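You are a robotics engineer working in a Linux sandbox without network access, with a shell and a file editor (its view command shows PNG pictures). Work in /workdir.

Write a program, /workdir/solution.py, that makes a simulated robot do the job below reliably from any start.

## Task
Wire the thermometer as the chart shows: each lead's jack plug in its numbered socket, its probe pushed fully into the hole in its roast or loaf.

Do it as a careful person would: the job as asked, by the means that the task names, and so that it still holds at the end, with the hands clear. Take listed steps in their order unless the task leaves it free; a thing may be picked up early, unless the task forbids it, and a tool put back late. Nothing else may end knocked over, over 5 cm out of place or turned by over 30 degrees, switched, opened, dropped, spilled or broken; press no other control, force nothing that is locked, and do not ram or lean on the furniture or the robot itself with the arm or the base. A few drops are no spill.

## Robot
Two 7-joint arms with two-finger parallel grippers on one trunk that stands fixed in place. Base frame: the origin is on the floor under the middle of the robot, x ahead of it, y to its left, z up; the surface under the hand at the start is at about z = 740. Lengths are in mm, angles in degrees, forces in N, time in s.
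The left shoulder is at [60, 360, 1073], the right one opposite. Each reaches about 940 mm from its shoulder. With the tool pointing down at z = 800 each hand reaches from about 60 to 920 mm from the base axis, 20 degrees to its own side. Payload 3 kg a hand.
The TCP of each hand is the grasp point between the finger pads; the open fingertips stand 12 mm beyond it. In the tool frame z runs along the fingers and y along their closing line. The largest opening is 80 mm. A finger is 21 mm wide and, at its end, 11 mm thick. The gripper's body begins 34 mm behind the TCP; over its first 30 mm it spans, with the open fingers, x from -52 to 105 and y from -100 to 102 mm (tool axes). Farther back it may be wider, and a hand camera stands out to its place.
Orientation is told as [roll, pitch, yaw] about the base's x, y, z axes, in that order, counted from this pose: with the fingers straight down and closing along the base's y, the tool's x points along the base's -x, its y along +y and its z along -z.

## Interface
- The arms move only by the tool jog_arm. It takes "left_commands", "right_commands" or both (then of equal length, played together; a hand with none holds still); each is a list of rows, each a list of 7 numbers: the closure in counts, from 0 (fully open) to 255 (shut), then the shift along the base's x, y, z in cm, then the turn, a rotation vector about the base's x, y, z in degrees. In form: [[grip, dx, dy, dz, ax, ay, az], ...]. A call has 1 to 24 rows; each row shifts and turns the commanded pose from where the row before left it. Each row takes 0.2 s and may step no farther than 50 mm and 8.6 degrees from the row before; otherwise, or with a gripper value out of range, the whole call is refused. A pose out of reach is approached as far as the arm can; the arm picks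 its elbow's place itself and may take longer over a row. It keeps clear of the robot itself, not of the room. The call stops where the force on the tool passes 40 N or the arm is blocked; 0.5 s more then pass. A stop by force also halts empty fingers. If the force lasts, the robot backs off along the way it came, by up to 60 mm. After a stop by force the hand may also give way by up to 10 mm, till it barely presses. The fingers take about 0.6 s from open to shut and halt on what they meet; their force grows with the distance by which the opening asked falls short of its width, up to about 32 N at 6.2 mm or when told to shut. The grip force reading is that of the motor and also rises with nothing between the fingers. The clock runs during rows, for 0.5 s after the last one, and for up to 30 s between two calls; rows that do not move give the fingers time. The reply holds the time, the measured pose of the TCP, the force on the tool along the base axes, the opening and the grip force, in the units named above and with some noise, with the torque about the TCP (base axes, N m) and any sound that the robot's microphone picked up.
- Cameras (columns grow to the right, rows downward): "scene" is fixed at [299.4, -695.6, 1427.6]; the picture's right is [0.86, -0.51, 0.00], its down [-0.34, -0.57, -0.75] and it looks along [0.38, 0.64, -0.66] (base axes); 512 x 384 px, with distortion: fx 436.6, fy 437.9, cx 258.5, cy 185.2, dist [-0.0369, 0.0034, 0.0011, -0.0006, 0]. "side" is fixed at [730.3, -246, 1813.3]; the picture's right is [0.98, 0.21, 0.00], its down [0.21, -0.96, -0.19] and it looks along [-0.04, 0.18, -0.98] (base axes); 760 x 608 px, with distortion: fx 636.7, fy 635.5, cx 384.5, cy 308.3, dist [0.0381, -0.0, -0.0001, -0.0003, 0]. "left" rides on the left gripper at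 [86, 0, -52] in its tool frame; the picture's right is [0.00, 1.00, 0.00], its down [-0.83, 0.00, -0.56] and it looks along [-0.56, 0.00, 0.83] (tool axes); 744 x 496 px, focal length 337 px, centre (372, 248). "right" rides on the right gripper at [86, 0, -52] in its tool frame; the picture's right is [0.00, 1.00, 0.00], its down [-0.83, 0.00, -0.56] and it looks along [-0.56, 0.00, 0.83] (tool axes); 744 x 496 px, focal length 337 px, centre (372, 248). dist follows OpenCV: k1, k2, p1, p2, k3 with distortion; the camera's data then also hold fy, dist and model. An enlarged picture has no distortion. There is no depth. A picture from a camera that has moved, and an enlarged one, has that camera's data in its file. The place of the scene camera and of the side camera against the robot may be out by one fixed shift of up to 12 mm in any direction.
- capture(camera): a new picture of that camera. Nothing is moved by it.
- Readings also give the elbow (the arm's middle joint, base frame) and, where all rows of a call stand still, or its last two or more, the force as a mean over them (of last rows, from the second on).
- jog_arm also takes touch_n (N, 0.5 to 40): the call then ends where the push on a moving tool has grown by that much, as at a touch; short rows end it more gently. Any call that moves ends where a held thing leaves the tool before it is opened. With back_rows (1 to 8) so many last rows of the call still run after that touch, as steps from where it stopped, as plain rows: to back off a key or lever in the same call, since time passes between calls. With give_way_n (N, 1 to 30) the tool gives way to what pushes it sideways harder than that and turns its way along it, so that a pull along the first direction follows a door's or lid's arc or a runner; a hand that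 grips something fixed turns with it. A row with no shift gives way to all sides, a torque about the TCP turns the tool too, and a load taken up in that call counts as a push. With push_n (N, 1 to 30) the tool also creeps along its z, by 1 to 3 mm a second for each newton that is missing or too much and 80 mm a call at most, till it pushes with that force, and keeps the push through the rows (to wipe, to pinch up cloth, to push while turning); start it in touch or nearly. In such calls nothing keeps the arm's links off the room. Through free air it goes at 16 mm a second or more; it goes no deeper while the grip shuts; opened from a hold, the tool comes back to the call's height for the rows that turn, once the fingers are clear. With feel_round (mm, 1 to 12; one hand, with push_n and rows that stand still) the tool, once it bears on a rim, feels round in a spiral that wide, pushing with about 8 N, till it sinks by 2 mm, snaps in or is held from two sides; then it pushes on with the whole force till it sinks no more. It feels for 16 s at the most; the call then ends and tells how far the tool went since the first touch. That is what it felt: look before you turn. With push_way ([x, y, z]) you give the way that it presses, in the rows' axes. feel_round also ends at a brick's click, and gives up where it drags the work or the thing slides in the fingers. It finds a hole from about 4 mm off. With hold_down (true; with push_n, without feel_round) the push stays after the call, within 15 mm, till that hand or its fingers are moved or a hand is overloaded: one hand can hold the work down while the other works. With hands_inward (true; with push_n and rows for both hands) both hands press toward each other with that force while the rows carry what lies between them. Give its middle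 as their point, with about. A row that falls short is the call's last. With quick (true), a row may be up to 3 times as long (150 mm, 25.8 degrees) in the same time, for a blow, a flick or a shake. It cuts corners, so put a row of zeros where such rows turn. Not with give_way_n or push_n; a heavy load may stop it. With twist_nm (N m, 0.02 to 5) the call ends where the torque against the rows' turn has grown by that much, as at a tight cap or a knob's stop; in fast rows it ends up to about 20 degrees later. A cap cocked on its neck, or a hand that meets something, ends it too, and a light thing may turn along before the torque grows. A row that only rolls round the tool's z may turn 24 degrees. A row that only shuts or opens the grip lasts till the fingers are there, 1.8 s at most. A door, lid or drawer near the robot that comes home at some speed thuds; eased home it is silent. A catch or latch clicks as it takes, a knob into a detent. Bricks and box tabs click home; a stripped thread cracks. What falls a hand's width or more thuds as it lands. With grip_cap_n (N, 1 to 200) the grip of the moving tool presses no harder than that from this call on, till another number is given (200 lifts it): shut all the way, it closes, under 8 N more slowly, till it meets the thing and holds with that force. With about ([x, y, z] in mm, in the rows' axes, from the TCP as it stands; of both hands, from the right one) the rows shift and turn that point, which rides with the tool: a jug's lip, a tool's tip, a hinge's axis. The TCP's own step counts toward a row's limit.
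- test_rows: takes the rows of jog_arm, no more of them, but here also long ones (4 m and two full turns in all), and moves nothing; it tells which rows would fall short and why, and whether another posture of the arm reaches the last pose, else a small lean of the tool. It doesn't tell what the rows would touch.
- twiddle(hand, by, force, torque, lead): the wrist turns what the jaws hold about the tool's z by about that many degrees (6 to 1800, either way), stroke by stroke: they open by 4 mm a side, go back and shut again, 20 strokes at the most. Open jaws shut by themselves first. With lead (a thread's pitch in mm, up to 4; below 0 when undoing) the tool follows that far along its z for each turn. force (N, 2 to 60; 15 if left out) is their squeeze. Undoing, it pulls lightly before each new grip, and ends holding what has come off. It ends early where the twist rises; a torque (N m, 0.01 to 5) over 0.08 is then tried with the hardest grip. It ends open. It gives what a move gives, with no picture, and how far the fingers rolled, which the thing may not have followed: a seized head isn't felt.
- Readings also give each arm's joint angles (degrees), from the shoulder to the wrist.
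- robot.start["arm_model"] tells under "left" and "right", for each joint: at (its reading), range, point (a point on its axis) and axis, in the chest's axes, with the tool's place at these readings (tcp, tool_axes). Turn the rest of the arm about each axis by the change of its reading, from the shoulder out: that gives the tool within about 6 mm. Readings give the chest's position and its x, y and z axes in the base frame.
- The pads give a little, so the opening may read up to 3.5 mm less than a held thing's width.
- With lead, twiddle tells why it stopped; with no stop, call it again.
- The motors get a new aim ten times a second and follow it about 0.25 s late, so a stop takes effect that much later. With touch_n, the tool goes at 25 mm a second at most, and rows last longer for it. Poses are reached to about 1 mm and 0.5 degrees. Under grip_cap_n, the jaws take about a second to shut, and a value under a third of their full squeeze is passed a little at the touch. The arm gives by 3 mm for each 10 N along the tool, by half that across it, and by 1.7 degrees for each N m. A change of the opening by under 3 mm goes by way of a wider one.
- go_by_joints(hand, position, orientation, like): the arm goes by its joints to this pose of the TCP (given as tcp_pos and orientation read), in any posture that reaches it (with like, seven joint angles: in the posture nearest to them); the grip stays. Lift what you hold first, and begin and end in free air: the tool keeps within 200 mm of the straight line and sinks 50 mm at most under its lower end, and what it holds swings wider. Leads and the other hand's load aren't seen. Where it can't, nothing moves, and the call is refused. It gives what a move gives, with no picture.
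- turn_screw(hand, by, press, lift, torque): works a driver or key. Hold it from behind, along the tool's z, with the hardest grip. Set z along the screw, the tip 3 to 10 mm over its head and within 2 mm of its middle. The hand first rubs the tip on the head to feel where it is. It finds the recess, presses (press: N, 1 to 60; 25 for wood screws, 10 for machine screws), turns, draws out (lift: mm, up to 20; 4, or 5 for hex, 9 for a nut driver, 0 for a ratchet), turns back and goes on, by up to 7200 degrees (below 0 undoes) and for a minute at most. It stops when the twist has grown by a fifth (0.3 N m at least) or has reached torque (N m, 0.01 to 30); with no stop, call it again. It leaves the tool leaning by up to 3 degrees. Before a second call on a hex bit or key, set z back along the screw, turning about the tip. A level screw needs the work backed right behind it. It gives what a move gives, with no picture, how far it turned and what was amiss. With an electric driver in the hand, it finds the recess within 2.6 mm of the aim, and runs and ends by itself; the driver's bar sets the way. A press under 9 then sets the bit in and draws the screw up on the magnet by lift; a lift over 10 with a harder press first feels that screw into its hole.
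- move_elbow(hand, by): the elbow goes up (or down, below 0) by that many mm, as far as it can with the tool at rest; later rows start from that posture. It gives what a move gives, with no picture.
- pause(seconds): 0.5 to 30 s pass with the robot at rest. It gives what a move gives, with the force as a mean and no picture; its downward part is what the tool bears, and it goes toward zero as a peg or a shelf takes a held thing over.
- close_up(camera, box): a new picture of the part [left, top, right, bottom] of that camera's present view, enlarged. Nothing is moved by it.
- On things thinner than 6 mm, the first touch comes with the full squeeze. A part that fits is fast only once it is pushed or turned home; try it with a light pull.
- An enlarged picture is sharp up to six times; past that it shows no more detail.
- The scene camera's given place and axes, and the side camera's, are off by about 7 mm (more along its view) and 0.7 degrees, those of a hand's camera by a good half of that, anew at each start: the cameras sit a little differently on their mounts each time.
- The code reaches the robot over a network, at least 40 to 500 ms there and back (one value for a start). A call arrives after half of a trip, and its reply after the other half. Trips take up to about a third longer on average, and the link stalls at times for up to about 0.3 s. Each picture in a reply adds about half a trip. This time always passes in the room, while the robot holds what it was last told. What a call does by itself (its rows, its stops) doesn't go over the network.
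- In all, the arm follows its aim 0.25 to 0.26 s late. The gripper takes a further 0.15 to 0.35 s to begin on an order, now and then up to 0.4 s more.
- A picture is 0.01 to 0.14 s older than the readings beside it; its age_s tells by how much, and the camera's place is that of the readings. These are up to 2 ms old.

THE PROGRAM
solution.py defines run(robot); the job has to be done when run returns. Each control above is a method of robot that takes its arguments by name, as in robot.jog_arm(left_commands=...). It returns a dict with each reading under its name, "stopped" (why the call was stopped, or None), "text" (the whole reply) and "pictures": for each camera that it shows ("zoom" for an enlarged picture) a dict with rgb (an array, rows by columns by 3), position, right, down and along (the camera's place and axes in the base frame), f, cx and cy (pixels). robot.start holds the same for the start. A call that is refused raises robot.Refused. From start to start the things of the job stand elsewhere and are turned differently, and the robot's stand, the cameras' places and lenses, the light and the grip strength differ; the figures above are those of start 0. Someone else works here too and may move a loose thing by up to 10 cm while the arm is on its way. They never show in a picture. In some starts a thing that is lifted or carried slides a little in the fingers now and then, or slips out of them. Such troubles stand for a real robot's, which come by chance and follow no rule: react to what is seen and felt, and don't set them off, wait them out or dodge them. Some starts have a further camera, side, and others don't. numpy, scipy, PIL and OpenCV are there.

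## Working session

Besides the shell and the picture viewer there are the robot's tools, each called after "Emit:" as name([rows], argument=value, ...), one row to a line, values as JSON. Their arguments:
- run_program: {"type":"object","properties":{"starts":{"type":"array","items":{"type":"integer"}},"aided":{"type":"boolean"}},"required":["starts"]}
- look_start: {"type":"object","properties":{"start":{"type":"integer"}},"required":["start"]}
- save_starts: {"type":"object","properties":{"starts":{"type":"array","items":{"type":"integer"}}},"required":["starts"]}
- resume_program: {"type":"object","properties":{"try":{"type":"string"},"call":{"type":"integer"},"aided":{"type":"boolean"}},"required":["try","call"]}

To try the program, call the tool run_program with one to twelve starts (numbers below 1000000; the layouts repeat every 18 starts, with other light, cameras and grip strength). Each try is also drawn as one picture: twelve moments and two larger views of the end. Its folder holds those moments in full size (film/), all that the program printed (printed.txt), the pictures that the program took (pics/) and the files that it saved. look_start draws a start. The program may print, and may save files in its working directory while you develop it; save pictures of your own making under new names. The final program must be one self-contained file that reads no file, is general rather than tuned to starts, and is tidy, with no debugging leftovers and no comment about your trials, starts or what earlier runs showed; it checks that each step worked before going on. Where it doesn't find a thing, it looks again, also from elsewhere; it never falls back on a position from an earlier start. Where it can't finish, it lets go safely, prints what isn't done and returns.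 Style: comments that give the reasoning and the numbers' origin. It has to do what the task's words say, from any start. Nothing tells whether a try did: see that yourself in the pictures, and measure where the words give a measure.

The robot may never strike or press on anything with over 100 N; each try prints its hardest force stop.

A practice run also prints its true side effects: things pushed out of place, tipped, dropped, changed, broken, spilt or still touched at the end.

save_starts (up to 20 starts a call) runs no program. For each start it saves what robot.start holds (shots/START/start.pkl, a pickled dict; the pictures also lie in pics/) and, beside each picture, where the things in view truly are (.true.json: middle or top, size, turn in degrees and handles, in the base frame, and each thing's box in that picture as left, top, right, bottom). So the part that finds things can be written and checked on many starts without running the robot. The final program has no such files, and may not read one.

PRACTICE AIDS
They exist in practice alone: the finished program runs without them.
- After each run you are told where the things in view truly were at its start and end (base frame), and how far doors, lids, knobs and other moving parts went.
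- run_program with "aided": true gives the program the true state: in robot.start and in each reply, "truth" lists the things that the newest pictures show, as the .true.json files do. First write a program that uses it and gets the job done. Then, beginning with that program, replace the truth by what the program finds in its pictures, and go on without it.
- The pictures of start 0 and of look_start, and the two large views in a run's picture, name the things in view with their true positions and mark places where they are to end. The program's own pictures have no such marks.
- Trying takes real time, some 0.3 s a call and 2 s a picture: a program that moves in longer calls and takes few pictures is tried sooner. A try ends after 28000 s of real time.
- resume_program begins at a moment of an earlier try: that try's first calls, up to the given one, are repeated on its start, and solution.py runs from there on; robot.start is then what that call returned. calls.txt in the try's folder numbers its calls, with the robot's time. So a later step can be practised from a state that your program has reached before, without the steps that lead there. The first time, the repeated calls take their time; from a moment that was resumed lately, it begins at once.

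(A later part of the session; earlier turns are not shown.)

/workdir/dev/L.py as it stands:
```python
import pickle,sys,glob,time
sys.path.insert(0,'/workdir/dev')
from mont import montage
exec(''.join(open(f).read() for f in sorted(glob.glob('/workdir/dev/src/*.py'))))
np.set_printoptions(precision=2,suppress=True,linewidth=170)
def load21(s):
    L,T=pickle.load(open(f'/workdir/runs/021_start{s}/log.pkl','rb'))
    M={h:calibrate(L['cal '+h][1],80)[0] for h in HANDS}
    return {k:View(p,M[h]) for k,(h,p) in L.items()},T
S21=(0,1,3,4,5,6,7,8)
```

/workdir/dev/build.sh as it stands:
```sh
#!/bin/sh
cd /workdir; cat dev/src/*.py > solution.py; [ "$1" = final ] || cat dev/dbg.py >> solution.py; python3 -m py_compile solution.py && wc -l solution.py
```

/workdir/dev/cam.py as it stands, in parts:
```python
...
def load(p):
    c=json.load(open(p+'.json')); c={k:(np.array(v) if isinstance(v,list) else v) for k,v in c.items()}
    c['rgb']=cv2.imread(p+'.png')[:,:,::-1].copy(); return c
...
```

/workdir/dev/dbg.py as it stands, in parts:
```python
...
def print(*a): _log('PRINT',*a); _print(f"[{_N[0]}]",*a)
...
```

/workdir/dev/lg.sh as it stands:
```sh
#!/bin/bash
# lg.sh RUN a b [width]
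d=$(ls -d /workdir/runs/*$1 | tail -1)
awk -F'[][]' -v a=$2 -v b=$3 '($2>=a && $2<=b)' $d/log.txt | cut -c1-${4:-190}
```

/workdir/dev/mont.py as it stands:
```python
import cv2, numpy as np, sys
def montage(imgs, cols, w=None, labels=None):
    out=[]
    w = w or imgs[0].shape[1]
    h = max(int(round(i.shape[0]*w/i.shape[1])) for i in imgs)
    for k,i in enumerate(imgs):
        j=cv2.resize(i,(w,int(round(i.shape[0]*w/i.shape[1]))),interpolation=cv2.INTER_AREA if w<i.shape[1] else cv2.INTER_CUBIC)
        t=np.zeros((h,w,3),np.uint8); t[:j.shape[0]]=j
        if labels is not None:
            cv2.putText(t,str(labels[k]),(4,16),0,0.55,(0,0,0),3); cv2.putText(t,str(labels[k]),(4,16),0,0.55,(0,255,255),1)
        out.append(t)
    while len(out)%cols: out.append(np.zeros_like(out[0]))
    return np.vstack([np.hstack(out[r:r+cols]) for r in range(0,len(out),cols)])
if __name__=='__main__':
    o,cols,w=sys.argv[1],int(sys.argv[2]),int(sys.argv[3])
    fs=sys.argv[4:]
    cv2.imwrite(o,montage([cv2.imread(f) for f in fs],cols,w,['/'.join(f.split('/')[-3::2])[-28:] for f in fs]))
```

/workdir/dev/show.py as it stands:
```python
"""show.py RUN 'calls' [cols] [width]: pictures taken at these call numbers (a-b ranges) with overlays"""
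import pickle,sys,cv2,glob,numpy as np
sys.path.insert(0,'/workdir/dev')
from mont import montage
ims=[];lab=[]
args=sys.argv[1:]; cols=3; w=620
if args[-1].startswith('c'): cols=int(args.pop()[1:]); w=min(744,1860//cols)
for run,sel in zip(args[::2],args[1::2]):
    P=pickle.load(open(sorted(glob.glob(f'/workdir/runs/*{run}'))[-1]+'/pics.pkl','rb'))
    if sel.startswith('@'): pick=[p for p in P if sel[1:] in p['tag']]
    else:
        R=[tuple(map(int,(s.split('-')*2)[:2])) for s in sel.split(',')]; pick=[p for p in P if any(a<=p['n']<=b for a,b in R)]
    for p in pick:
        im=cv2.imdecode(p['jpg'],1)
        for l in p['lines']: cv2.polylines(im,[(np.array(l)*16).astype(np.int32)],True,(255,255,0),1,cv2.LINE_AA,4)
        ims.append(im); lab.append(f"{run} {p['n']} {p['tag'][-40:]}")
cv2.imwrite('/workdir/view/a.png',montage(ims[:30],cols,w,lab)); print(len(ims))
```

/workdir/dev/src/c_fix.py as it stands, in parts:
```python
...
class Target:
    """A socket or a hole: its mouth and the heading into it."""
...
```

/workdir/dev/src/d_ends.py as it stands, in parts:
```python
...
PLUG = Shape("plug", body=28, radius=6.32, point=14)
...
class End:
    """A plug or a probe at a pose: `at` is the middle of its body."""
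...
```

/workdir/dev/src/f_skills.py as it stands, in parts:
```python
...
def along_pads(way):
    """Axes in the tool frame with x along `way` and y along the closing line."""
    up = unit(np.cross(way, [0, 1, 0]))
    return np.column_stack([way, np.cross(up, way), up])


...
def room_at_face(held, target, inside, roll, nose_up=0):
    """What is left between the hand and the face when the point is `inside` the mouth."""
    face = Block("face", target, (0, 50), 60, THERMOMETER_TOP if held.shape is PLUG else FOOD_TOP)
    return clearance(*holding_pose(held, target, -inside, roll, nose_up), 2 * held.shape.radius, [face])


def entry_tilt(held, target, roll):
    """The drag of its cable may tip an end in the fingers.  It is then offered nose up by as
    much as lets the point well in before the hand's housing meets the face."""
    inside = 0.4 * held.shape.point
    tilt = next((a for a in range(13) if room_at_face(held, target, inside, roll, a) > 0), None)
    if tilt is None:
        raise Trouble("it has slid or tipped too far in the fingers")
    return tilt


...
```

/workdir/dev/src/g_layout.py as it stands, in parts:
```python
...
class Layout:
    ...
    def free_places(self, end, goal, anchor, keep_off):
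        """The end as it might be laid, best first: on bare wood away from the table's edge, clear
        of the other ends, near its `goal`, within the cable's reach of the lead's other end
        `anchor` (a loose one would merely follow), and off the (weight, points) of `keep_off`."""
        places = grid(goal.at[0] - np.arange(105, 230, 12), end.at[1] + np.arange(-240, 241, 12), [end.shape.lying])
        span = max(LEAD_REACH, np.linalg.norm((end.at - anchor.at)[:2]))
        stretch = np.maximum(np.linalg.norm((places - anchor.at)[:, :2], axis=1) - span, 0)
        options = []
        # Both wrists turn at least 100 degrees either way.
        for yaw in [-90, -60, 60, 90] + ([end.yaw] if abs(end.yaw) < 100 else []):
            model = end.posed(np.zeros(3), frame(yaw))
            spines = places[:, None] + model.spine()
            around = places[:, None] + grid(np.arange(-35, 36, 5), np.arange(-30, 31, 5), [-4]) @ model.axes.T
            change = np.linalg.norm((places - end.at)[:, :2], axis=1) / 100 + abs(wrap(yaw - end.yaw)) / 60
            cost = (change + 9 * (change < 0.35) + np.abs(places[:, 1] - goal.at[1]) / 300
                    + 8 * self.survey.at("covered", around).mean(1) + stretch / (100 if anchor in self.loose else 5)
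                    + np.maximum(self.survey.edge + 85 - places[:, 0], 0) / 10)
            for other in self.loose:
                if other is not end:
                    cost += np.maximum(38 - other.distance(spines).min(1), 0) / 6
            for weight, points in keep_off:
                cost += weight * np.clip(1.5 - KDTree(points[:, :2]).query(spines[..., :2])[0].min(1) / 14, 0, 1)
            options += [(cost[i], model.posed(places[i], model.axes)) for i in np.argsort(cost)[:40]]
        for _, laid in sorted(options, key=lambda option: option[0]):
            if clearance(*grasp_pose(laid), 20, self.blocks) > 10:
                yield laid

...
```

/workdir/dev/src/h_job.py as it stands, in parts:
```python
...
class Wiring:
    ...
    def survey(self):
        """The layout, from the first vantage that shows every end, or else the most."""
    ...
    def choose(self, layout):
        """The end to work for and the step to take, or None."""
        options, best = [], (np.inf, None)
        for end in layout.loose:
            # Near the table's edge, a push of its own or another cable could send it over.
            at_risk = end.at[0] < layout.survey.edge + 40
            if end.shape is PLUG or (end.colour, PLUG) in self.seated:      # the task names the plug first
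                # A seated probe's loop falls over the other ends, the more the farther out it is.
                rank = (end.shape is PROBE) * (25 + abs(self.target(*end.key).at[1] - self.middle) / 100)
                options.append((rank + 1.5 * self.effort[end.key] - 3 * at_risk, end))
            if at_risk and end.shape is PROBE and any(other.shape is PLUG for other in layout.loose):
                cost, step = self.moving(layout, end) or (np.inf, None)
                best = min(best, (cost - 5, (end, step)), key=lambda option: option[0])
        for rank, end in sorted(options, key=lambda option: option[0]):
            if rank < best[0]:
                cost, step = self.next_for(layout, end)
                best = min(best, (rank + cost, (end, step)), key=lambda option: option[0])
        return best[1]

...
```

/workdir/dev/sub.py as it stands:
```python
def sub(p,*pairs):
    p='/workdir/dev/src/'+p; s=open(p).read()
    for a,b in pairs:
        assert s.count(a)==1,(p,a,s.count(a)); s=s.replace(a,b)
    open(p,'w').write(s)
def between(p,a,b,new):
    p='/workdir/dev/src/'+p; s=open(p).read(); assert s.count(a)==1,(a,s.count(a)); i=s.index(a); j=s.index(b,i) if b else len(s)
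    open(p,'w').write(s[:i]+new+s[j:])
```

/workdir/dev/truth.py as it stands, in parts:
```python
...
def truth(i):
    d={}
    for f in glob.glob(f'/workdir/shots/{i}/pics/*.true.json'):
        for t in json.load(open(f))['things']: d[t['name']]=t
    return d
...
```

```bash
cd /workdir && dev/lg.sh 025_start1 190 215 200
```

```text
[190] carry r 6 g 255 [63.4 8.9 -24.1] [0 0 0] touch=8 -> [671.1 -24.3 793.8] [0 -25 8] F [-0.4 0.6 -0.3] w 10.5 T [683 -23 783] 97
[191] __init__>force r 4 g 255 [0 0 0] -> [671.1 -24.4 793.8] [0 -25 8] F [0.1 -0.3 0 ] w 10.5 T [683 -23 783] 97
[192] fit green plug [681.6 -24.2 780.9] yaw 7.2 up 6.8 q 0.94 tool [-4.5 -0.1 14.9] lean 18.0 err [1.5 -1.1 -1.8] 97
[192] circ [741.1 -16.6 786.7] yaw 6.8 q 1.00 n 54
[192] off [32.2 0.4 2.5] twist [-0.7 6.8 -0.3]
[193] plug_in>line_up r 13 g 255 [19.2 2.9 2.5] [-1 7 0] touch=4 -> [691.3 -21 795.8] [0 -18 7] F [0.3 0.1 -0.3] w 10.5 T [702 -20 783] 90
[194] fit green plug [700.5 -19.6 782.9] yaw 7.0 up 0.4 q 0.96 tool [-4.6 -0.1 14.9] lean 18.0 err [1.6 0.5 -0.1] 90
[194] circ [741.8 -15.6 787.5] yaw 6.8 q 1.00 n 57
[194] off [13.4 -1 4.4] twist [-0.4 0.3 -0.2]
[195] plug_in>line_up r 6 g 255 [6.5 -0.2 -0.1] touch=4 -> [697.3 -21.4 795.2] [0 -18 7] F [0.2 -0.1 -0.1] w 10.5 T [708 -20 783] 90
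[196] fit green plug [705 -21.1 782.1] yaw 6.9 up 0.2 q 0.96 tool [-4.3 -0.1 14.7] lean 18.1 err [-0.1 -0.8 -0.9] 90
[196] circ [740.8 -16.7 787.3] yaw 6.7 q 1.00 n 54
[196] off [8 0.1 5.1] twist [-0.4 0.2 -0.2]
[197] plug_in>feel r 24 g 255 [16.2 1.9 0 ] touch=2.5 -> [705.4 -20.9 795.9] [0 -18 7] F [-0.2 -0.2 -0.5] w 10.5 row 13 changed by as much as was asked; the comm T [715 -19 784] 90
[198] plug_in r 2 g 255 [-3 -0.4 0 ] -> [701.7 -20.3 795 ] [0 -18 7] F [-0.6 0 -0.2] w 10.5 T [712 -19 783] 90
[199] fit green plug [709.8 -19.4 782.9] yaw 7.1 up 0.1 q 0.93 tool [-4.3 -0.1 14.8] lean 18.2 err [0.8 -0.1 -0.1] 90
[199] circ [741 -15.6 788.1] yaw 6.7 q 1.00 n 56
[199] off [3.4 -0.1 5.2] twist [-0.3 0.1 -0.3]
[200] plug_in>line_up r 5 g 255 [0 -0.1 5.2] touch=4 -> [702.2 -20.5 801 ] [0 -18 7] F [-0.1 -0.1 0 ] w 10.5 T [713 -19 789] 90
[201] fit green plug [710.9 -19.1 788.5] yaw 7.1 up 0.3 q 0.93 tool [-4.5 -0.1 14.8] lean 18.0 err [0.9 0.1 -0.4] 90
[201] circ [741.4 -15.9 787.7] yaw 6.7 q 1.00 n 63
[201] off [2.7 -0.5 -1 ] twist [-0.4 0.2 -0.4]
[202] plug_in>line_up r 3 g 255 [0.1 -0.5 -1 ] touch=4 -> [702.3 -21.1 799.7] [0 -18 7] F [0.2 0 -0.3] w 10.5 T [712 -20 788] 90
[203] fit green plug [709.9 -19.3 787.4] yaw 7.1 up 0.2 q 0.94 tool [-4.2 -0.1 14.6] lean 18.1 err [1 0.9 -0.6] 90
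[203] circ [741.4 -15.2 787.5] yaw 6.7 q 0.98 n 58
[203] off [3.7 0.2 -0 ] twist [-0.3 0.1 -0.4]
[204] enter>feel r 16 g 255 [11 1.3 0 ] touch=2.5 -> [705.5 -20.8 799 ] [0 -18 7] F [-0.8 -0.1 -0.5] w 10.5 row 7 changed by as much as was asked; the comma T [715 -19 787] 90
[205] enter>feel r 12 g 255 [7.8 0.9 0 ] touch=2.5 -> [705.5 -20.6 798.9] [0 -18 7] F [-1.5 -0.1 0.2] w 10.5 row 3 changed by as much as was asked; the comma T [715 -19 787] 90
[206] fit green plug [711.7 -19.6 786.6] yaw 7.2 up 0.1 q 0.94 tool [-4.1 -0.1 14.6] lean 18.2 err [-0.3 -0.1 -0.3] 90
[206] circ [740.4 -16 787.1] yaw 6.7 q 0.98 n 61
[206] off [0.9 -0 0.4] twist [-0.3 0.1 -0.5]
[207] plug_in r 5 g 255 [0 -0 0.4] push_=2 -> [705.7 -20.6 798.8] [0 -18 7] F [-2.8 -0.8 -0 ] w 10.5 T [715 -19 787] 90
[208] enter>feel r 11 g 255 [7.6 0.9 0 ] touch=2.5 -> [705.5 -20.4 798.9] [0 -18 7] F [-1.5 -0.8 0.6] w 10.5 row 2 changed by as much as was asked; the comma T [715 -19 787] 90
[209] fit green plug [711.7 -19.3 786.7] yaw 7.2 up 0.2 q 0.94 tool [-4.1 -0.1 14.6] lean 18.2 err [-0.3 0.2 -0.3] 90
[209] circ [740.3 -15.9 787.2] yaw 6.7 q 0.98 n 62
[209] off [0.8 -0.3 0.4] twist [-0.3 0.1 -0.5]
[210] plug_in r 5 g 255 [0.1 -0.4 0.6] push_=2 -> [705.8 -20.8 801.4] [0 -18 7] F [-2.2 0.1 -0.5] w 10.5 T [715 -19 789] 90
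[211] enter>feel r 11 g 255 [7.5 0.9 0 ] touch=2.5 -> [705.7 -20.7 801.5] [0 -18 7] F [-2.2 -1.4 0.1] w 10.5 row 3 changed by as much as was asked; the comma T [715 -19 789] 90
[212] fit green plug [712.4 -19.1 788.4] yaw 7.1 up 0.3 q 0.96 tool [-4.2 -0.1 14.6] lean 18.1 err [0.4 0.2 -0.6] 90
[212] circ [740.4 -15.4 787.7] yaw 6.7 q 0.97 n 61
[212] off [0.3 0.2 -0.9] twist [-0.4 0.3 -0.4]
[213] plug_in r 7 g 255 [-0 0.4 -1.5] push_=2 -> [705 -20.9 798.4] [0 -18 7] F [-1.8 -0.5 0.1] w 10.5 T [715 -19 787] 90
[214] enter>feel r 12 g 255 [8.3 1 0 ] touch=2.5 -> [705 -20.8 798.3] [0 -18 7] F [-1.5 -0.4 0.7] w 10.5 row 3 changed by as much as was asked; the comma T [715 -19 787] 90
[215] fit green plug [711.1 -18 786.1] yaw 7.1 up 0.2 q 0.94 tool [-4 -0.1 14.6] lean 18.2 err [-0.7 1.5 -0.8] 90
[215] circ [739.9 -15 787.1] yaw 6.7 q 0.99 n 66
[215] off [0.9 -0.6 0.9] twist [-0.3 0.1 -0.4]
```

```bash
cd /workdir && dev/build.sh && cat > dev/t4.py <<'E'
from L import *
for lean,at in ((18.1,[-4.2,0,14.6]),(25,[-3,0,15]),(23.3,[-4,0,14.5]),(25,[-5,0,14])):
    w=np.array([-np.cos(np.radians(lean)),0,np.sin(np.radians(lean))]); h=End('green',PLUG,at,along_pads(w)); t=Target([740,0,787],0)
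    print(lean,room_at_face(h,t,0,0),entry_tilt(h,t,0))
E
cd dev && python3 t4.py; grep -h "fit .* plug .* lean" ../runs/025_start[45]/log.txt | awk '/ up [-0-9.]+ q/' | grep -o "tool \[[^]]*\] lean [0-9.]*" | awk '{gsub(/[][]/,"");if($4<20)print}' | sort | uniq -c | sort -rn | head -20
```

```text
1783 solution.py
18.1 0.6064053683696784 4
25 8.494860246127814 0
23.3 6.990307907356623 0
25 9.884857558460453 0
      2 tool -6.3 -0.1 13.1 lean 25.5
      2 tool -5.9 -0 13.2 lean 23.7
      2 tool -4.6 0 15.2 lean 24.9
      2 tool -4.4 -0 11.9 lean 26.9
      2 tool -3.9 -0 12.4 lean 24.7
      2 tool -3.2 -0 16.2 lean 25.5
      2 tool -3.1 -0 15.1 lean 24.9
      1 tool -7.9 -0.1 14.4 lean 23.3
      1 tool -7.4 -0 14.1 lean 23.5
      1 tool -7.4 -0 14  lean 23.2
      1 tool -7.3 -0.1 14  lean 23.5
      1 tool -7.3 -0.1 14  lean 23.3
      1 tool -7.3 -0 14  lean 23.5
      1 tool -7.2 -0.1 13.8 lean 23.2
      1 tool -6.7 -0.2 13.3 lean 25.5
      1 tool -6.6 -0.1 13.3 lean 25.4
      1 tool -6.5 -0.1 13.2 lean 25.5
      1 tool -6.5 -0 13.6 lean 23.5
      1 tool -6.4 -0.1 13.1 lean 25.5
      1 tool -6.2 -0.1 13.1 lean 25.5
```

```bash
cd /workdir && cat dev/truth.py | head -30; python3 - <<'E'
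import json,glob
for s in range(18):
    f=sorted(glob.glob(f'/workdir/shots/{s}/pics/*scene*.true.json'))
    T={}
    for g in glob.glob(f'/workdir/shots/{s}/pics/*.true.json'):
        d=json.load(open(g))
        d=d if isinstance(d,list) else d.get('things',d)
        for t in d: T[t['name']]=t
    if s==0: print(list(T), T['red probe'])
    y0=[t for n,t in T.items() if 'thermo' in n][0]['centre'][1]
    print(s,'y0 %d'%y0,' '.join('%s%s(%d,%d)'%(c[0],k[0],T[c+' '+k]['centre'][0],T[c+' '+k]['centre'][1]-y0) for c in('blue','yellow','green','red') for k in ('jack plug','probe') if c+' '+k in T))
E
```

```text
import json,glob,pickle,numpy as np
def truth(i):
    d={}
    for f in glob.glob(f'/workdir/shots/{i}/pics/*.true.json'):
        for t in json.load(open(f))['things']: d[t['name']]=t
    return d
if __name__=='__main__':
  for i in range(18):
    d=truth(i); s=pickle.load(open(f'shots/{i}/start.pkl','rb'))
    print(i,s['left_tcp_pos'],s['left_orientation'],s['right_tcp_pos'],s['right_orientation'],s['chest position'])
    print('   ',' | '.join(f"{n.split()[0][:4]} {t['centre']} {t['yaw']}".replace('.0','') for n,t in d.items() if 'probe' not in n and 'plug' not in n))
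    for c in 'blue yellow green red'.split():
        print('     ',c,' '.join(f"{k} {d[c+' '+k]['centre']} {d[c+' '+k]['yaw']} {d[c+' '+k]['tilt']}".replace('.0','') for k in ('jack plug','probe') if c+' '+k in d))
['blue probe lead', 'blue jack plug', 'blue probe', 'yellow probe lead', 'yellow jack plug', 'yellow probe', 'green probe lead', 'green jack plug', 'green probe', 'red probe lead', 'red jack plug', 'red probe', 'pork roast', 'meat loaf', 'roasting tin', 'grey thermometer'] {'name': 'red probe', 'centre': [588.0, -372.0, 747.0], 'size': [14.0, 14.0, 100.0], 'yaw': 4.0, 'tilt': 90, 'foot_top_z': [740.0, 754.0]}
0 y0 -40 bj(672,206) bp(675,-360) yj(569,-179) yp(647,382) gj(693,-223) gp(599,326) rj(543,234) rp(588,-332)
1 y0 9 bj(644,190) bp(663,-364) yj(532,-216) yp(551,350) gj(716,-196) gp(668,368) rj(711,309) rp(614,-246)Traceback (most recent call last):
  File "<stdin>", line 10, in <module>
IndexError: list index out of range
```

```bash
cd /workdir && python3 - <<'E'
import sys; sys.path.insert(0,'dev')
from truth import truth
for s in range(18):
    T=truth(s)
    th=[t for n,t in T.items() if 'thermo' in n]
    y0=th[0]['centre'][1] if th else 0
    print(s,'y0 %d'%y0,' '.join('%s%s(%d,%d,%d)'%(c[0],k[0],T[c+' '+k]['centre'][0],T[c+' '+k]['centre'][1]-y0,T[c+' '+k]['yaw']) for c in('blue','yellow','green','red') for k in ('jack plug','probe') if c+' '+k in T))
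E
```

```text
0 y0 -40 bj(672,206,-179) bp(675,-360,-1) yj(569,-179,-103) yp(647,382,-9) gj(693,-223,169) gp(599,326,3) rj(543,234,-174) rp(588,-332,4)
1 y0 9 bj(644,190,172) bp(663,-364,-10) yj(532,-216,180) yp(551,350,-3) gj(716,-196,-173) gp(668,368,-4) rj(711,309,174) rp(614,-246,-11)
2 y0 0 bj(644,354,-179) bp(633,-213,-89) yj(559,-162,179) yp(584,405,-3) gj(706,-143,-177) gp(696,423,0) rj(582,179,-167) rp(679,-379,9)
3 y0 10 bj(640,238,-177) bp(654,-329,1) yj(583,-219,179) yp(610,348,-4) gj(680,-225,180) gp(699,342,-3) rj(577,241,179) rp(548,-325,-4)
4 y0 108 bj(635,188,-79) bp(680,-375,1) yj(547,-194,176) yp(605,370,-7) gj(664,-249,-178) gp(649,317,2) rj(709,329,173) rp(612,-221,7)
5 y0 10 bj(622,315,-177) bp(633,-251,0) yj(532,-282,178) yp(567,284,-5) gj(665,-229,-178) gp(663,338,-1) rj(618,186,-89) rp(648,-380,2)
6 y0 8 bj(633,202,-177) bp(670,-362,3) yj(624,-197,-174) yp(592,369,2) gj(634,-295,-176) gp(672,266,-6) rj(580,178,-177) rp(587,-389,0)
7 y0 10 bj(606,364,-172) bp(650,-199,3) yj(547,-173,-177) yp(536,394,0) gj(683,-173,-178) gp(677,394,0) rj(660,272,-163) rp(589,-281,-10)
8 y0 -36 bj(650,318,-179) bp(645,-249,-1) yj(547,-229,180) yp(553,338,-1) gj(696,-346,-176) gp(676,221,1) rj(540,170,-85) rp(603,-393,5)
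9 y0 0 bj(646,254,-167) bp(648,-300,4) yj(665,-223,-179) yp(632,333,-15) gj(693,-206,-179) gp(697,361,-1) rj(534,252,-173) rp(584,-313,4)
10 y0 0 bj(662,252,-179) bp(657,-315,-1) yj(535,-151,178) yp(573,414,-5) gj(669,-160,180) gp(690,406,-3) rj(590,251,178) rp(547,-314,-5)
11 y0 0 bj(644,310,-177) bp(657,-256,0) yj(626,-164,-177) yp(605,403,1) gj(693,-250,-176) gp(674,317,1) rj(602,210,175) rp(548,-355,-7)
12 y0 -90 bj(658,341,180) bp(638,-225,-3) yj(548,-307,-177) yp(538,260,0) gj(695,-370,-176) gp(670,197,2) rj(601,202,-179) rp(595,-365,-1)
13 y0 0 bj(661,238,-90) bp(662,-325,-1) yj(558,-273,-179) yp(562,294,-1) gj(676,-225,-174) gp(647,338,0) rj(611,168,176) rp(556,-396,-6)
14 y0 -36 bj(629,383,-178) bp(631,-184,-1) yj(538,-207,-179) yp(548,360,-2) gj(644,-301,178) gp(679,265,-4) rj(579,215,-178) rp(582,-352,-1)
15 y0 110 bj(650,263,-178) bp(656,-304,0) yj(576,-204,-175) yp(542,362,3) gj(696,-229,179) gp(724,337,-4) rj(618,197,179) rp(588,-369,-4)
16 y0 0 bj(656,366,-180) bp(537,-166,4) yj(536,-236,171) yp(554,331,-2) gj(700,-273,-179) gp(703,294,-1) rj(678,144,176) rp(616,-419,-7)
17 y0 13 bj(655,328,180) bp(663,-238,8) yj(544,-264,180) yp(544,303,-1) gj(725,-215,-175) gp(695,352,2) rj(539,181,-167) rp(666,-371,12)
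```

```bash
cd /workdir && python3 - <<'E'
import sys; sys.path.insert(0,'/workdir/dev')
from sub import *
sub('dev/src/f_skills.py',("if room_at_face(held, target, inside, roll, a) > 0)","if room_at_face(held, target, inside, roll, a) > 1)"))
sub('dev/src/h_job.py',("layout.survey.edge + 40","layout.survey.edge + 27"))
sub('dev/src/g_layout.py',("np.abs(places[:, 1] - goal.at[1]) / 300","np.abs(places[:, 1] - goal.at[1]) / 400"))
E
dev/build.sh; grep -n "edge + 27\|/ 400\|a) > 1" solution.py
```

```text
1783 solution.py
Traceback (most recent call last):
  File "<stdin>", line 3, in <module>
  File "/workdir/dev/sub.py", line 2, in sub
    p='/workdir/dev/src/'+p; s=open(p).read()
                               ~~~~^^^
FileNotFoundError: [Errno 2] No such file or directory: '/workdir/dev/src/dev/src/f_skills.py'
```

Emit:
run_program(starts=[1,9,10,12], aided=true)

```text
start 1: the program ran to its end; ended at 2004 s after 867 calls; force stops 0; side effects: none; picture: runs/026_start1/film.png
truly, at the start (base frame, mm): blue probe lead middle [651.0, -66.0, 743.0]; blue jack plug middle [644.0, 199.0, 746.0], turned 172.0 degrees; blue probe middle [663.0, -355.0, 747.0], turned -10.0 degrees; yellow probe lead middle [540.0, 63.0, 742.0]; yellow jack plug middle [532.0, -207.0, 746.0], turned 180.0 degrees; yellow probe middle [551.0, 359.0, 747.0], turned -3.0 degrees; green probe lead middle [690.0, 83.0, 742.0]; green jack plug middle [716.0, -187.0, 746.0], turned -173.0 degrees; green probe middle [668.0, 377.0, 747.0], turned -4.0 degrees; red probe lead middle [659.0, 54.0, 743.0]; red jack plug middle [711.0, 318.0, 746.0], turned 174.0 degrees; red probe middle [614.0, -237.0, 747.0], turned -11.0 degrees; grey thermometer middle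 [787.0, 9.0, 804.0], turned -83.0 degrees; pork roast middle [848.0, -185.0, 782.0], turned -88.0 degrees; meat loaf middle [856.0, -325.0, 780.0], turned -88.0 degrees; roasting tin middle [853.0, -255.0, 749.0], turned -88.0 degrees
truly, at the end (base frame, mm): blue probe lead middle [611.0, -98.0, 758.0]; blue jack plug middle [720.0, 57.0, 788.0], turned 74.0 degrees; blue probe middle [763.0, -189.0, 785.0], turned -88.0 degrees; yellow probe lead middle [614.0, 60.0, 758.0]; yellow jack plug middle [724.0, 19.0, 788.0], turned 102.0 degrees; yellow probe middle [753.0, 193.0, 785.0], turned -89.0 degrees; green probe lead middle [597.0, -24.0, 758.0]; green jack plug middle [730.0, -19.0, 788.0], turned 96.0 degrees; green probe middle [689.0, 23.0, 747.0], turned -59.0 degrees; red probe lead middle [659.0, -141.0, 768.0]; red jack plug middle [736.0, -56.0, 788.0], turned 99.0 degrees; red probe middle [770.0, -328.0, 785.0], turned 92.0 degrees; beef roast middle [835.0, 332.0, 786.0], turned -91.0 degrees; bread loaf middle [842.0, 192.0, 794.0], turned -91.0 degrees; meat loaf middle [857.0, -325.0, 780.0], turned -88.0 degrees; pork roast middle [849.0, -185.0, 782.0], turned -88.0 degrees
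[158] green plug: the hand met something on its way down
[250] green plug: the hand met something on its way down
[343] green plug: a finger landed on something
[359] green plug: it caught on something while it was carried
[664] green probe: the hand met something on its way down
[674] green probe: the hand met something on its way down
[707] green probe: the hand met something on its way down
[728] green probe: the hand met something on its way down
[749] green probe: the hand met something on its way down
[771] green probe: it is not where it was seen
[803] green probe: the hand met something on its way down
[818] green probe: the hand met something on its way down
[851] green probe: the hand met something on its way down
[867] Not done: green probe
16:s-yl 67:m-yr 87:s-bl 137:m-rr 155:r-gl 164:m-yr 184:r-rl 196:s-rl 247:r-gl 256:r-gl 269:r-gl 281:m-gl 299:m-gl 317:m-gl 337:m-gl 349:m-gl 364:m-gl 382:s-gl 446:s-br 489:s-yr 537:s-rr 576:r-gr 588:r-gr 600:r-gr 612:r-gr 624:r-gr 636:r-gr 648:r-gr 660:r-gr 670:r-gr 680:r-gr 692:r-gr 704:r-gr 713:r-gr 725:r-gr 734:r-gr 746:r-gr 755:r-gr 767:s-gr 782:r-gr 800:r-gr 815:r-gr 830:r-gr 848:r-gr 857:r-gr

start 9: the program ran to its end; ended at 1032 s after 484 calls; force stops 0; side effects: none; picture: runs/026_start9/film.png
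truly, at the start (base frame, mm): blue probe lead middle [645.0, -9.0, 742.0]; blue jack plug middle [646.0, 254.0, 746.0], turned -167.0 degrees; blue probe middle [648.0, -300.0, 747.0], turned 4.0 degrees; yellow probe lead middle [629.0, 43.0, 743.0]; yellow jack plug middle [665.0, -223.0, 746.0], turned -179.0 degrees; yellow probe middle [632.0, 333.0, 747.0], turned -15.0 degrees; green probe lead middle [694.0, 65.0, 742.0]; green jack plug middle [693.0, -206.0, 746.0], turned -179.0 degrees; green probe middle [697.0, 361.0, 747.0], turned -1.0 degrees; red probe lead middle [558.0, -18.0, 742.0]; red jack plug middle [534.0, 252.0, 746.0], turned -173.0 degrees; red probe middle [584.0, -313.0, 747.0], turned 4.0 degrees; meat loaf middle [844.0, -332.0, 780.0], turned -96.0 degrees
truly, at the end (base frame, mm): blue probe lead middle [666.0, -50.0, 760.0]; blue jack plug middle [759.0, 60.0, 788.0], turned -83.0 degrees; blue probe middle [774.0, -184.0, 785.0], turned 83.0 degrees; yellow probe lead middle [630.0, 71.0, 762.0]; yellow jack plug middle [768.0, 23.0, 788.0], turned -78.0 degrees; yellow probe middle [762.0, 206.0, 785.0], turned -88.0 degrees; green probe lead middle [669.0, 129.0, 760.0]; green jack plug middle [777.0, -14.0, 788.0], turned -85.0 degrees; green probe middle [753.0, 345.0, 785.0], turned -87.0 degrees; red probe lead middle [648.0, -144.0, 760.0]; red jack plug middle [787.0, -50.0, 788.0], turned -76.0 degrees; red probe middle [758.0, -323.0, 785.0], turned -97.0 degrees; beef roast middle [835.0, 348.0, 786.0], turned -88.0 degrees; bread loaf middle [853.0, 209.0, 794.0], turned -88.0 degrees; meat loaf middle [845.0, -332.0, 780.0], turned -96.0 degrees; pork roast middle [858.0, -193.0, 782.0], turned -96.0 degrees
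[484] All four leads are wired.
16:s-rl 87:r-bl 99:s-bl 149:r-yl 161:s-yl 216:r-gl 228:s-gl 285:s-yr 336:r-br 348:s-br 389:s-rr 427:r-gr 439:s-gr

start 10: the program ran to its end; ended at 1103 s after 532 calls; force stops 0; side effects: none; picture: runs/026_start10/film.png
truly, at the start (base frame, mm): blue probe lead middle [659.0, -19.0, 742.0]; blue jack plug middle [662.0, 252.0, 746.0], turned -179.0 degrees; blue probe middle [657.0, -315.0, 747.0], turned -1.0 degrees; yellow probe lead middle [553.0, 119.0, 742.0]; yellow jack plug middle [535.0, -151.0, 746.0], turned 178.0 degrees; yellow probe middle [573.0, 414.0, 747.0], turned -5.0 degrees; green probe lead middle [679.0, 111.0, 742.0]; green jack plug middle [669.0, -160.0, 746.0], turned 180.0 degrees; green probe middle [690.0, 406.0, 747.0], turned -3.0 degrees; red probe lead middle [569.0, -19.0, 742.0]; red jack plug middle [590.0, 251.0, 746.0], turned 178.0 degrees; red probe middle [547.0, -314.0, 747.0], turned -5.0 degrees; bread loaf middle [825.0, 244.0, 794.0], turned -90.0 degrees; beef roast middle [819.0, 384.0, 786.0], turned -90.0 degrees; pork roast middle [820.0, -126.0, 782.0], turned -90.0 degrees; roasting tin middle [823.0, 314.0, 749.0], turned -90.0 degrees
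truly, at the end (base frame, mm): blue probe lead middle [624.0, 11.0, 759.0]; blue jack plug middle [769.0, 115.0, 788.0], turned 92.0 degrees; blue probe middle [739.0, -127.0, 785.0], turned 114.0 degrees; yellow probe lead middle [626.0, 115.0, 759.0]; yellow jack plug middle [773.0, 77.0, 788.0], turned -115.0 degrees; yellow probe middle [745.0, 246.0, 785.0], turned 75.0 degrees; green probe lead middle [669.0, 179.0, 760.0]; green jack plug middle [774.0, 39.0, 788.0], turned 149.0 degrees; green probe middle [761.0, 385.0, 785.0], turned -92.0 degrees; red probe lead middle [633.0, -97.0, 759.0]; red jack plug middle [778.0, 1.0, 788.0], turned -87.0 degrees; red probe middle [736.0, -266.0, 785.0], turned 103.0 degrees; meat loaf middle [824.0, -266.0, 780.0], turned -90.0 degrees; beef roast middle [844.0, 383.0, 786.0], turned -92.0 degrees; pork roast middle [823.0, -126.0, 782.0], turned -90.0 degrees; bread loaf middle [835.0, 244.0, 794.0], turned -91.0 degrees
[532] All four leads are wired.
18:s-yl 76:m-rr 96:s-rl 149:r-bl 161:s-bl 217:r-gl 229:s-gl 283:s-yr 335:r-gr 347:s-gr 402:m-rr 420:r-br 432:r-br 444:s-br 486:s-rr

start 12: the program ran to its end; ended at 935 s after 491 calls; force stops 0; side effects: none; picture: runs/026_start12/film.png
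truly, at the start (base frame, mm): blue probe lead middle [648.0, -19.0, 742.0]; blue jack plug middle [658.0, 251.0, 746.0], turned 180.0 degrees; blue probe middle [638.0, -315.0, 747.0], turned -3.0 degrees; yellow probe lead middle [543.0, -126.0, 742.0]; yellow jack plug middle [548.0, -397.0, 746.0], turned -177.0 degrees; yellow probe middle [538.0, 170.0, 747.0], turned 0.0 degrees; green probe lead middle [682.0, -189.0, 742.0]; green jack plug middle [695.0, -460.0, 746.0], turned -176.0 degrees; green probe middle [670.0, 107.0, 747.0], turned 2.0 degrees; red probe lead middle [598.0, -159.0, 742.0]; red jack plug middle [601.0, 112.0, 746.0], turned -179.0 degrees; red probe middle [595.0, -455.0, 747.0], turned -1.0 degrees; bread loaf middle [847.0, 87.0, 794.0], turned -90.0 degrees; beef roast middle [839.0, 227.0, 786.0], turned -90.0 degrees; grey thermometer middle [813.0, -90.0, 804.0], turned -90.0 degrees; roasting tin middle [844.0, 157.0, 749.0], turned -90.0 degrees
truly, at the end (base frame, mm): blue probe lead middle [645.0, -111.0, 761.0]; blue jack plug middle [751.0, -33.0, 788.0], turned -88.0 degrees; blue probe middle [792.0, -273.0, 785.0], turned -92.0 degrees; yellow probe lead middle [616.0, -21.0, 758.0]; yellow jack plug middle [752.0, -71.0, 788.0], turned 114.0 degrees; yellow probe middle [764.0, 87.0, 785.0], turned 87.0 degrees; green probe lead middle [645.0, 31.0, 760.0]; green jack plug middle [751.0, -109.0, 788.0], turned -90.0 degrees; green probe middle [758.0, 227.0, 785.0], turned 90.0 degrees; red probe lead middle [656.0, -241.0, 758.0]; red jack plug middle [751.0, -147.0, 788.0], turned 94.0 degrees; red probe middle [789.0, -414.0, 785.0], turned 89.0 degrees; beef roast middle [840.0, 227.0, 786.0], turned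 -90.0 degrees; bread loaf middle [855.0, 88.0, 794.0], turned -90.0 degrees; meat loaf middle [876.0, -416.0, 780.0], turned -91.0 degrees; roasting tin middle [845.0, 157.0, 749.0], turned -90.0 degrees
[491] All four leads are wired.
22:s-yl 72:m-yr 90:s-rl 138:r-bl 150:s-bl 205:r-gl 217:s-gl 270:s-br 315:s-rr 375:m-gr 393:s-yr 438:s-gr
```

```bash
cd /workdir; grep -E "STEP|PRINT" runs/026_start1/log.txt | cut -c1-170 | head -60; python3 dev/ortho.py 026_start1 3,4,5,6,7,8
```

```text
[16] STEP seat yellow plug [531.7 -203.2 745.8] -93 False
[67] STEP move yellow probe cost 0.0 r 7.3 [543.1 350.2 752.5] [543.1 350.2 755.5] [596.6 206.2 787.5]
[87] STEP seat blue plug [643.3 195.6 745.5] 78 False
[137] STEP move red probe cost 0.0 r 7.3 [616.9 -216.2 752.5] [616.9 -216.2 755.5] [618.3 -288.2 787.5]
[155] STEP rake green plug [724 -153.3 755 ] 64
[158] PRINT green plug: the hand met something on its way down
[164] STEP move yellow probe cost 0.0 r 7.3 [593 209.4 752.5] [593 209.4 755.5] [596.6 149.4 787.5]
[184] STEP rake red plug [700.4 217.6 755 ] 55
[196] STEP seat red plug [641.4 251.4 746.1] 80 True
[247] STEP rake green plug [735.3 -155.9 755 ] 98
[250] PRINT green plug: the hand met something on its way down
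[256] STEP rake green plug [737.6 -185.9 755 ] 101
[269] STEP rake green plug [725.1 -186.8 755 ] 93
[281] STEP move green plug cost 2.0 r 6.3 [632.5 -162.8 752.5] [632.5 -162.8 755.5] [598 -150.8 787.5]
[299] STEP move green plug cost 0.8 r 6.3 [597.4 -157 752.5] [609.4 -143.6 755.5] [634 -157 787.5]
[317] STEP move green plug cost 4.8 r 6.3 [633.9 -171 752.5] [633.9 -171 755.5] [598 -160.5 787.5]
[337] STEP move green plug cost 4.7 r 1.9 [651.3 -115.7 752.5] [651.3 -115.7 755.5] [636.6 -162.1 787.5]
[343] PRINT green plug: a finger landed on something
[349] STEP move green plug cost 4.0 r 6.3 [613 -163 752.5] [613 -163 755.5] [634 -211 787.5]
[359] PRINT green plug: it caught on something while it was carried
[364] STEP move green plug cost 4.5 r 6.3 [618.5 -156.4 752.5] [618.5 -156.4 755.5] [634 -202.6 787.5]
[382] STEP seat green plug [633.6 -210.6 745.3] -91 True
[446] STEP seat blue probe [658.1 -341.3 747.4] -56 False
[489] STEP seat yellow probe [558.9 80.3 747.9] 1 False
[537] STEP seat red probe [579.5 -277.3 747.4] -112 False
[576] STEP rake green probe [649.8 -7.2 755 ] -20
[588] STEP rake green probe [659.7 1.2 755 ] 30
[600] STEP rake green probe [654.6 0.6 755 ] 26
[612] STEP rake green probe [650.7 -5.2 755 ] 29
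[624] STEP rake green probe [642.1 -6.5 755 ] 17
[636] STEP rake green probe [641 -4.8 755 ] 15
[648] STEP rake green probe [639.1 -4.8 755 ] 4
[660] STEP rake green probe [681.6 17.5 755 ] 46
[664] PRINT green probe: the hand met something on its way down
[670] STEP rake green probe [680.7 16.9 755 ] 46
[674] PRINT green probe: the hand met something on its way down
[680] STEP rake green probe [637.5 -3.9 755 ] -9
[692] STEP rake green probe [641 -3.2 755 ] -6
[704] STEP rake green probe [690 15.7 755 ] 42
[707] PRINT green probe: the hand met something on its way down
[713] STEP rake green probe [649.4 -3.4 755 ] -1
[725] STEP rake green probe [690 15.8 755 ] 42
[728] PRINT green probe: the hand met something on its way down
[734] STEP rake green probe [649.4 -3.1 755 ] -1
[746] STEP rake green probe [689.8 14.1 755 ] 42
[749] PRINT green probe: the hand met something on its way down
[755] STEP rake green probe [648.9 -3 755 ] -1
[767] STEP seat green probe [660 6.3 746.9] 10 True
[771] PRINT green probe: it is not where it was seen
[782] STEP rake green probe [649.8 -5.5 755 ] 4
[800] STEP rake green probe [688.5 13.8 755 ] 42
[803] PRINT green probe: the hand met something on its way down
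[815] STEP rake green probe [688.5 14.8 755 ] 42
[818] PRINT green probe: the hand met something on its way down
[830] STEP rake green probe [651.5 -5.9 755 ] 8
[848] STEP rake green probe [690 14 755] 46
[851] PRINT green probe: the hand met something on its way down
[857] STEP rake green probe [649.3 -3.4 755 ] 3
[867] PRINT Not done: green probe
6
```

View /workdir/view/a.png

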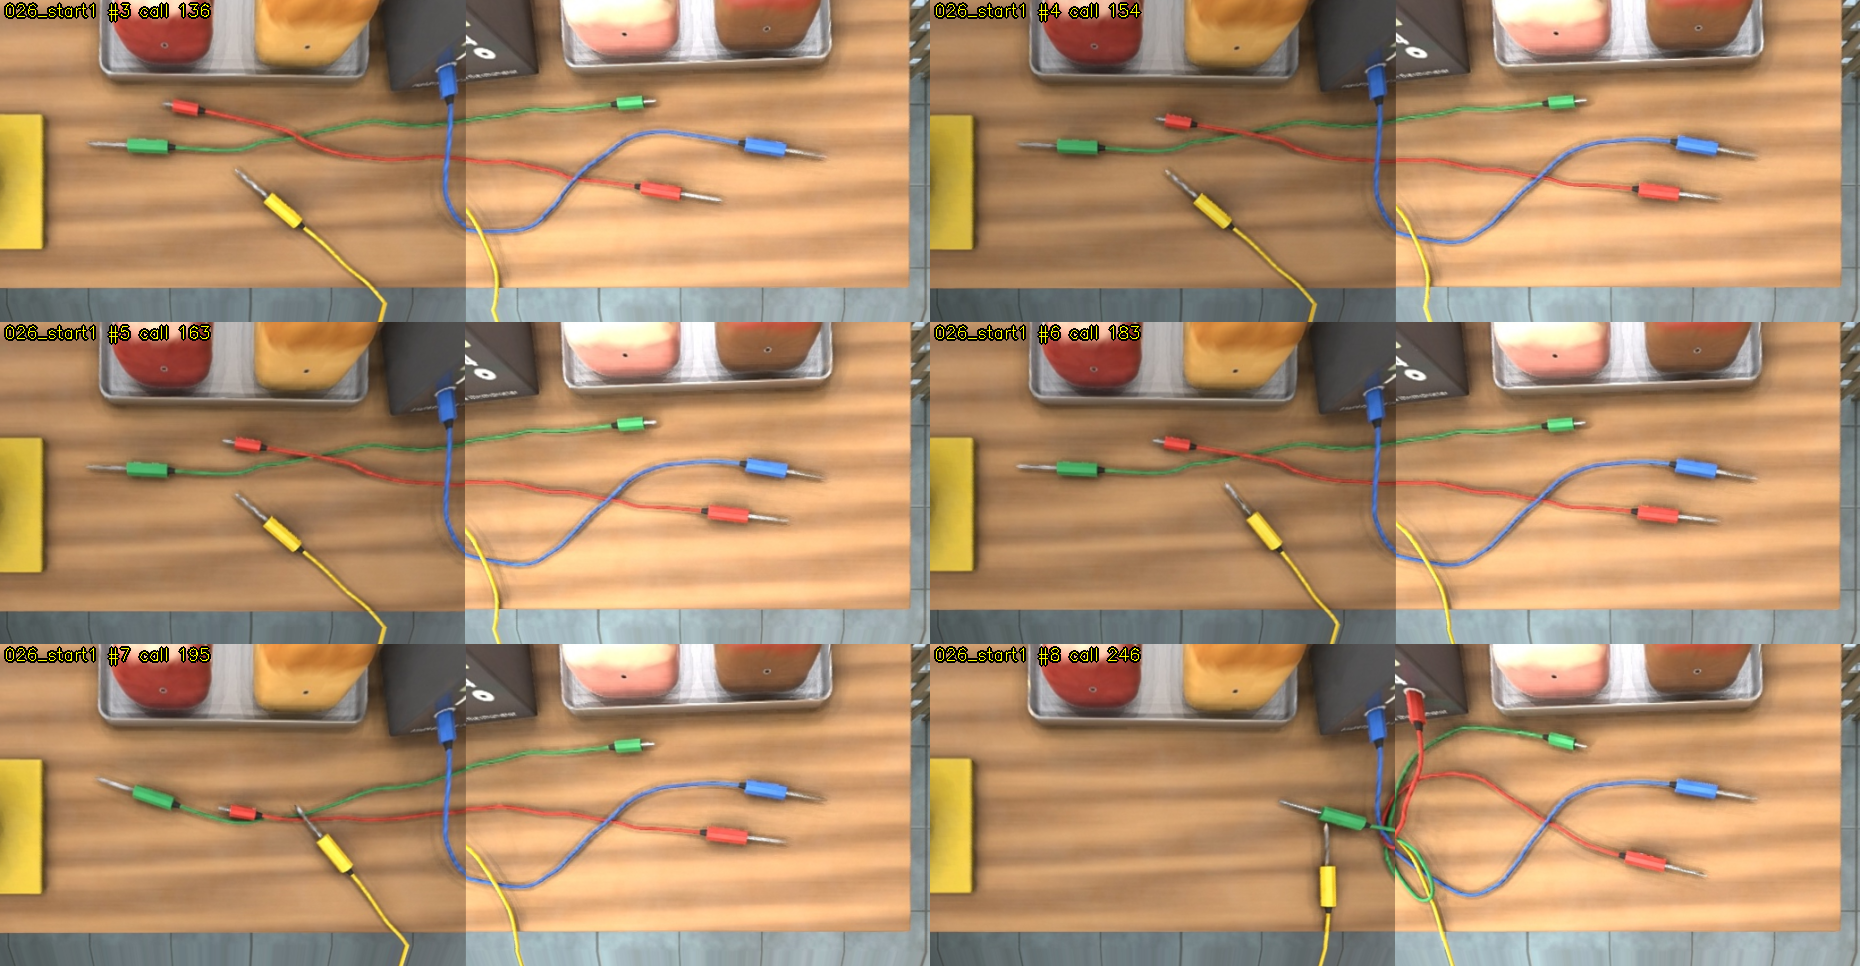

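```bash
cd /workdir && dev/lg.sh 026_start1 196 212 190; python3 dev/show.py 026_start1 '197-216'
```

```text
[196] LOOSE blue probe [666 -333] -100 c0; yellow probe [596 150] 40 c0; green plug [716 -181] -82 c0; green probe [658 350] 72 c0; red plug [641 251] 80 c0; red probe [616 -290] -97 c0; 
[196] CHOOSE red plug
[196] STEP seat red plug [641.4 251.4 746.1] 80 True
[197] test []
[198] grasp>come_down l 13 g 194 [-4.6 -39.6 -99 ] [26 -30 77] -> [640.9 241.5 900.7] [0 -25 80] F [-0.3 -0.2 -1.5] w 19.7 T [644 254 747] 90
[199] come_down><genexpr> l 24 g 194 [-1.3 0 -100.7] touch=6 -> [638.4 243.2 799.4] [0 -25 80] F [0.1 0.3 0.8] w 19.7 T [644 254 747] 90
[200] come_down><genexpr> l 1 g 194 [0 0 0] touch=6 -> [638.4 243.1 799.5] [0 -25 80] F [0.2 -0.3 -0.1] w 19.7 T [644 254 747] 90
[201] fit red plug [643.6 250.2 747.1] yaw 80.2 up -1.1 q 0.89 tool [14 -3.5 51.1] lean 26.0 err [-0.8 -0.2 -0 ] 90
[202] grasp l 11 g 194 [3.2 -1.8 -30.3] touch=6 -> [642 241.6 768.6] [0 -25 80] F [-0 -0 -0.4] w 19.7 T [644 254 747] 90
[203] fit red plug [643.3 251 745.1] yaw 80.0 up -0.1 q 0.92 tool [-0.6 -0.6 25.4] lean 24.9 err [-0 0.2 -1.9] 90
[204] grasp>touch_down l 19 g 194 [0 0 -19] touch=3 -> [641.5 241 756.2] [0 -25 80] F [-0.4 -0.3 0.5] w 19.7 row 17 changed by as much as was asked; the comm T [644 254 747] 90
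[205] grasp l 1 g 194 [0 0 1.3] -> [642.5 241 756.2] [0 -25 80] F [0.1 -0.3 -0.3] w 19.7 T [644 254 747] 90
[206] grasp>open_to l 2 g 255 [0 0 0] -> [642.5 241 756.3] [0 -25 80] F [-0.1 0.1 0.1] w 11.1 T [644 255 747] 89
[207] carry l 5 g 255 [0 0 58.7] touch=8 -> [640.3 241.6 814.2] [0 -25 80] F [0.3 -0.7 -0.5] w 11.0 T [644 255 805] 89
[208] fit red plug [642.9 251 803.3] yaw 80.0 up -0.9 q 0.88 tool [-5.7 -0 13.5] lean 25.7 err [-2.1 0.2 -1.7] 89
[209] carry l 4 g 255 [-31.6 -0.6 0.8] touch=8 -> [610.8 241.9 817 ] [0 -25 80] F [0.5 -0.2 -0.9] w 11.0 T [612 254 807] 89
[210] carry l 18 g 255 [-1.6 -312.2 -2 ] [1 -1 -73] touch=8 -> [607.9 -72.7 813.1] [0 -26 7] F [0.2 0.2 -0.3] w 11.0 T [623 -71 806] 90
[211] carry l 6 g 255 [67 10.2 -20.2] [0 0 0] touch=8 -> [675.6 -62.3 792.7] [0 -26 7] F [0.6 0.8 0.1] w 11.0 T [690 -61 785] 90
[212] __init__>force l 4 g 255 [0 0 0] -> [675.6 -62.3 792.8] [0 -26 7] F [0.2 0.2 -0.4] w 11.0 T [690 -61 785] 90
5
```

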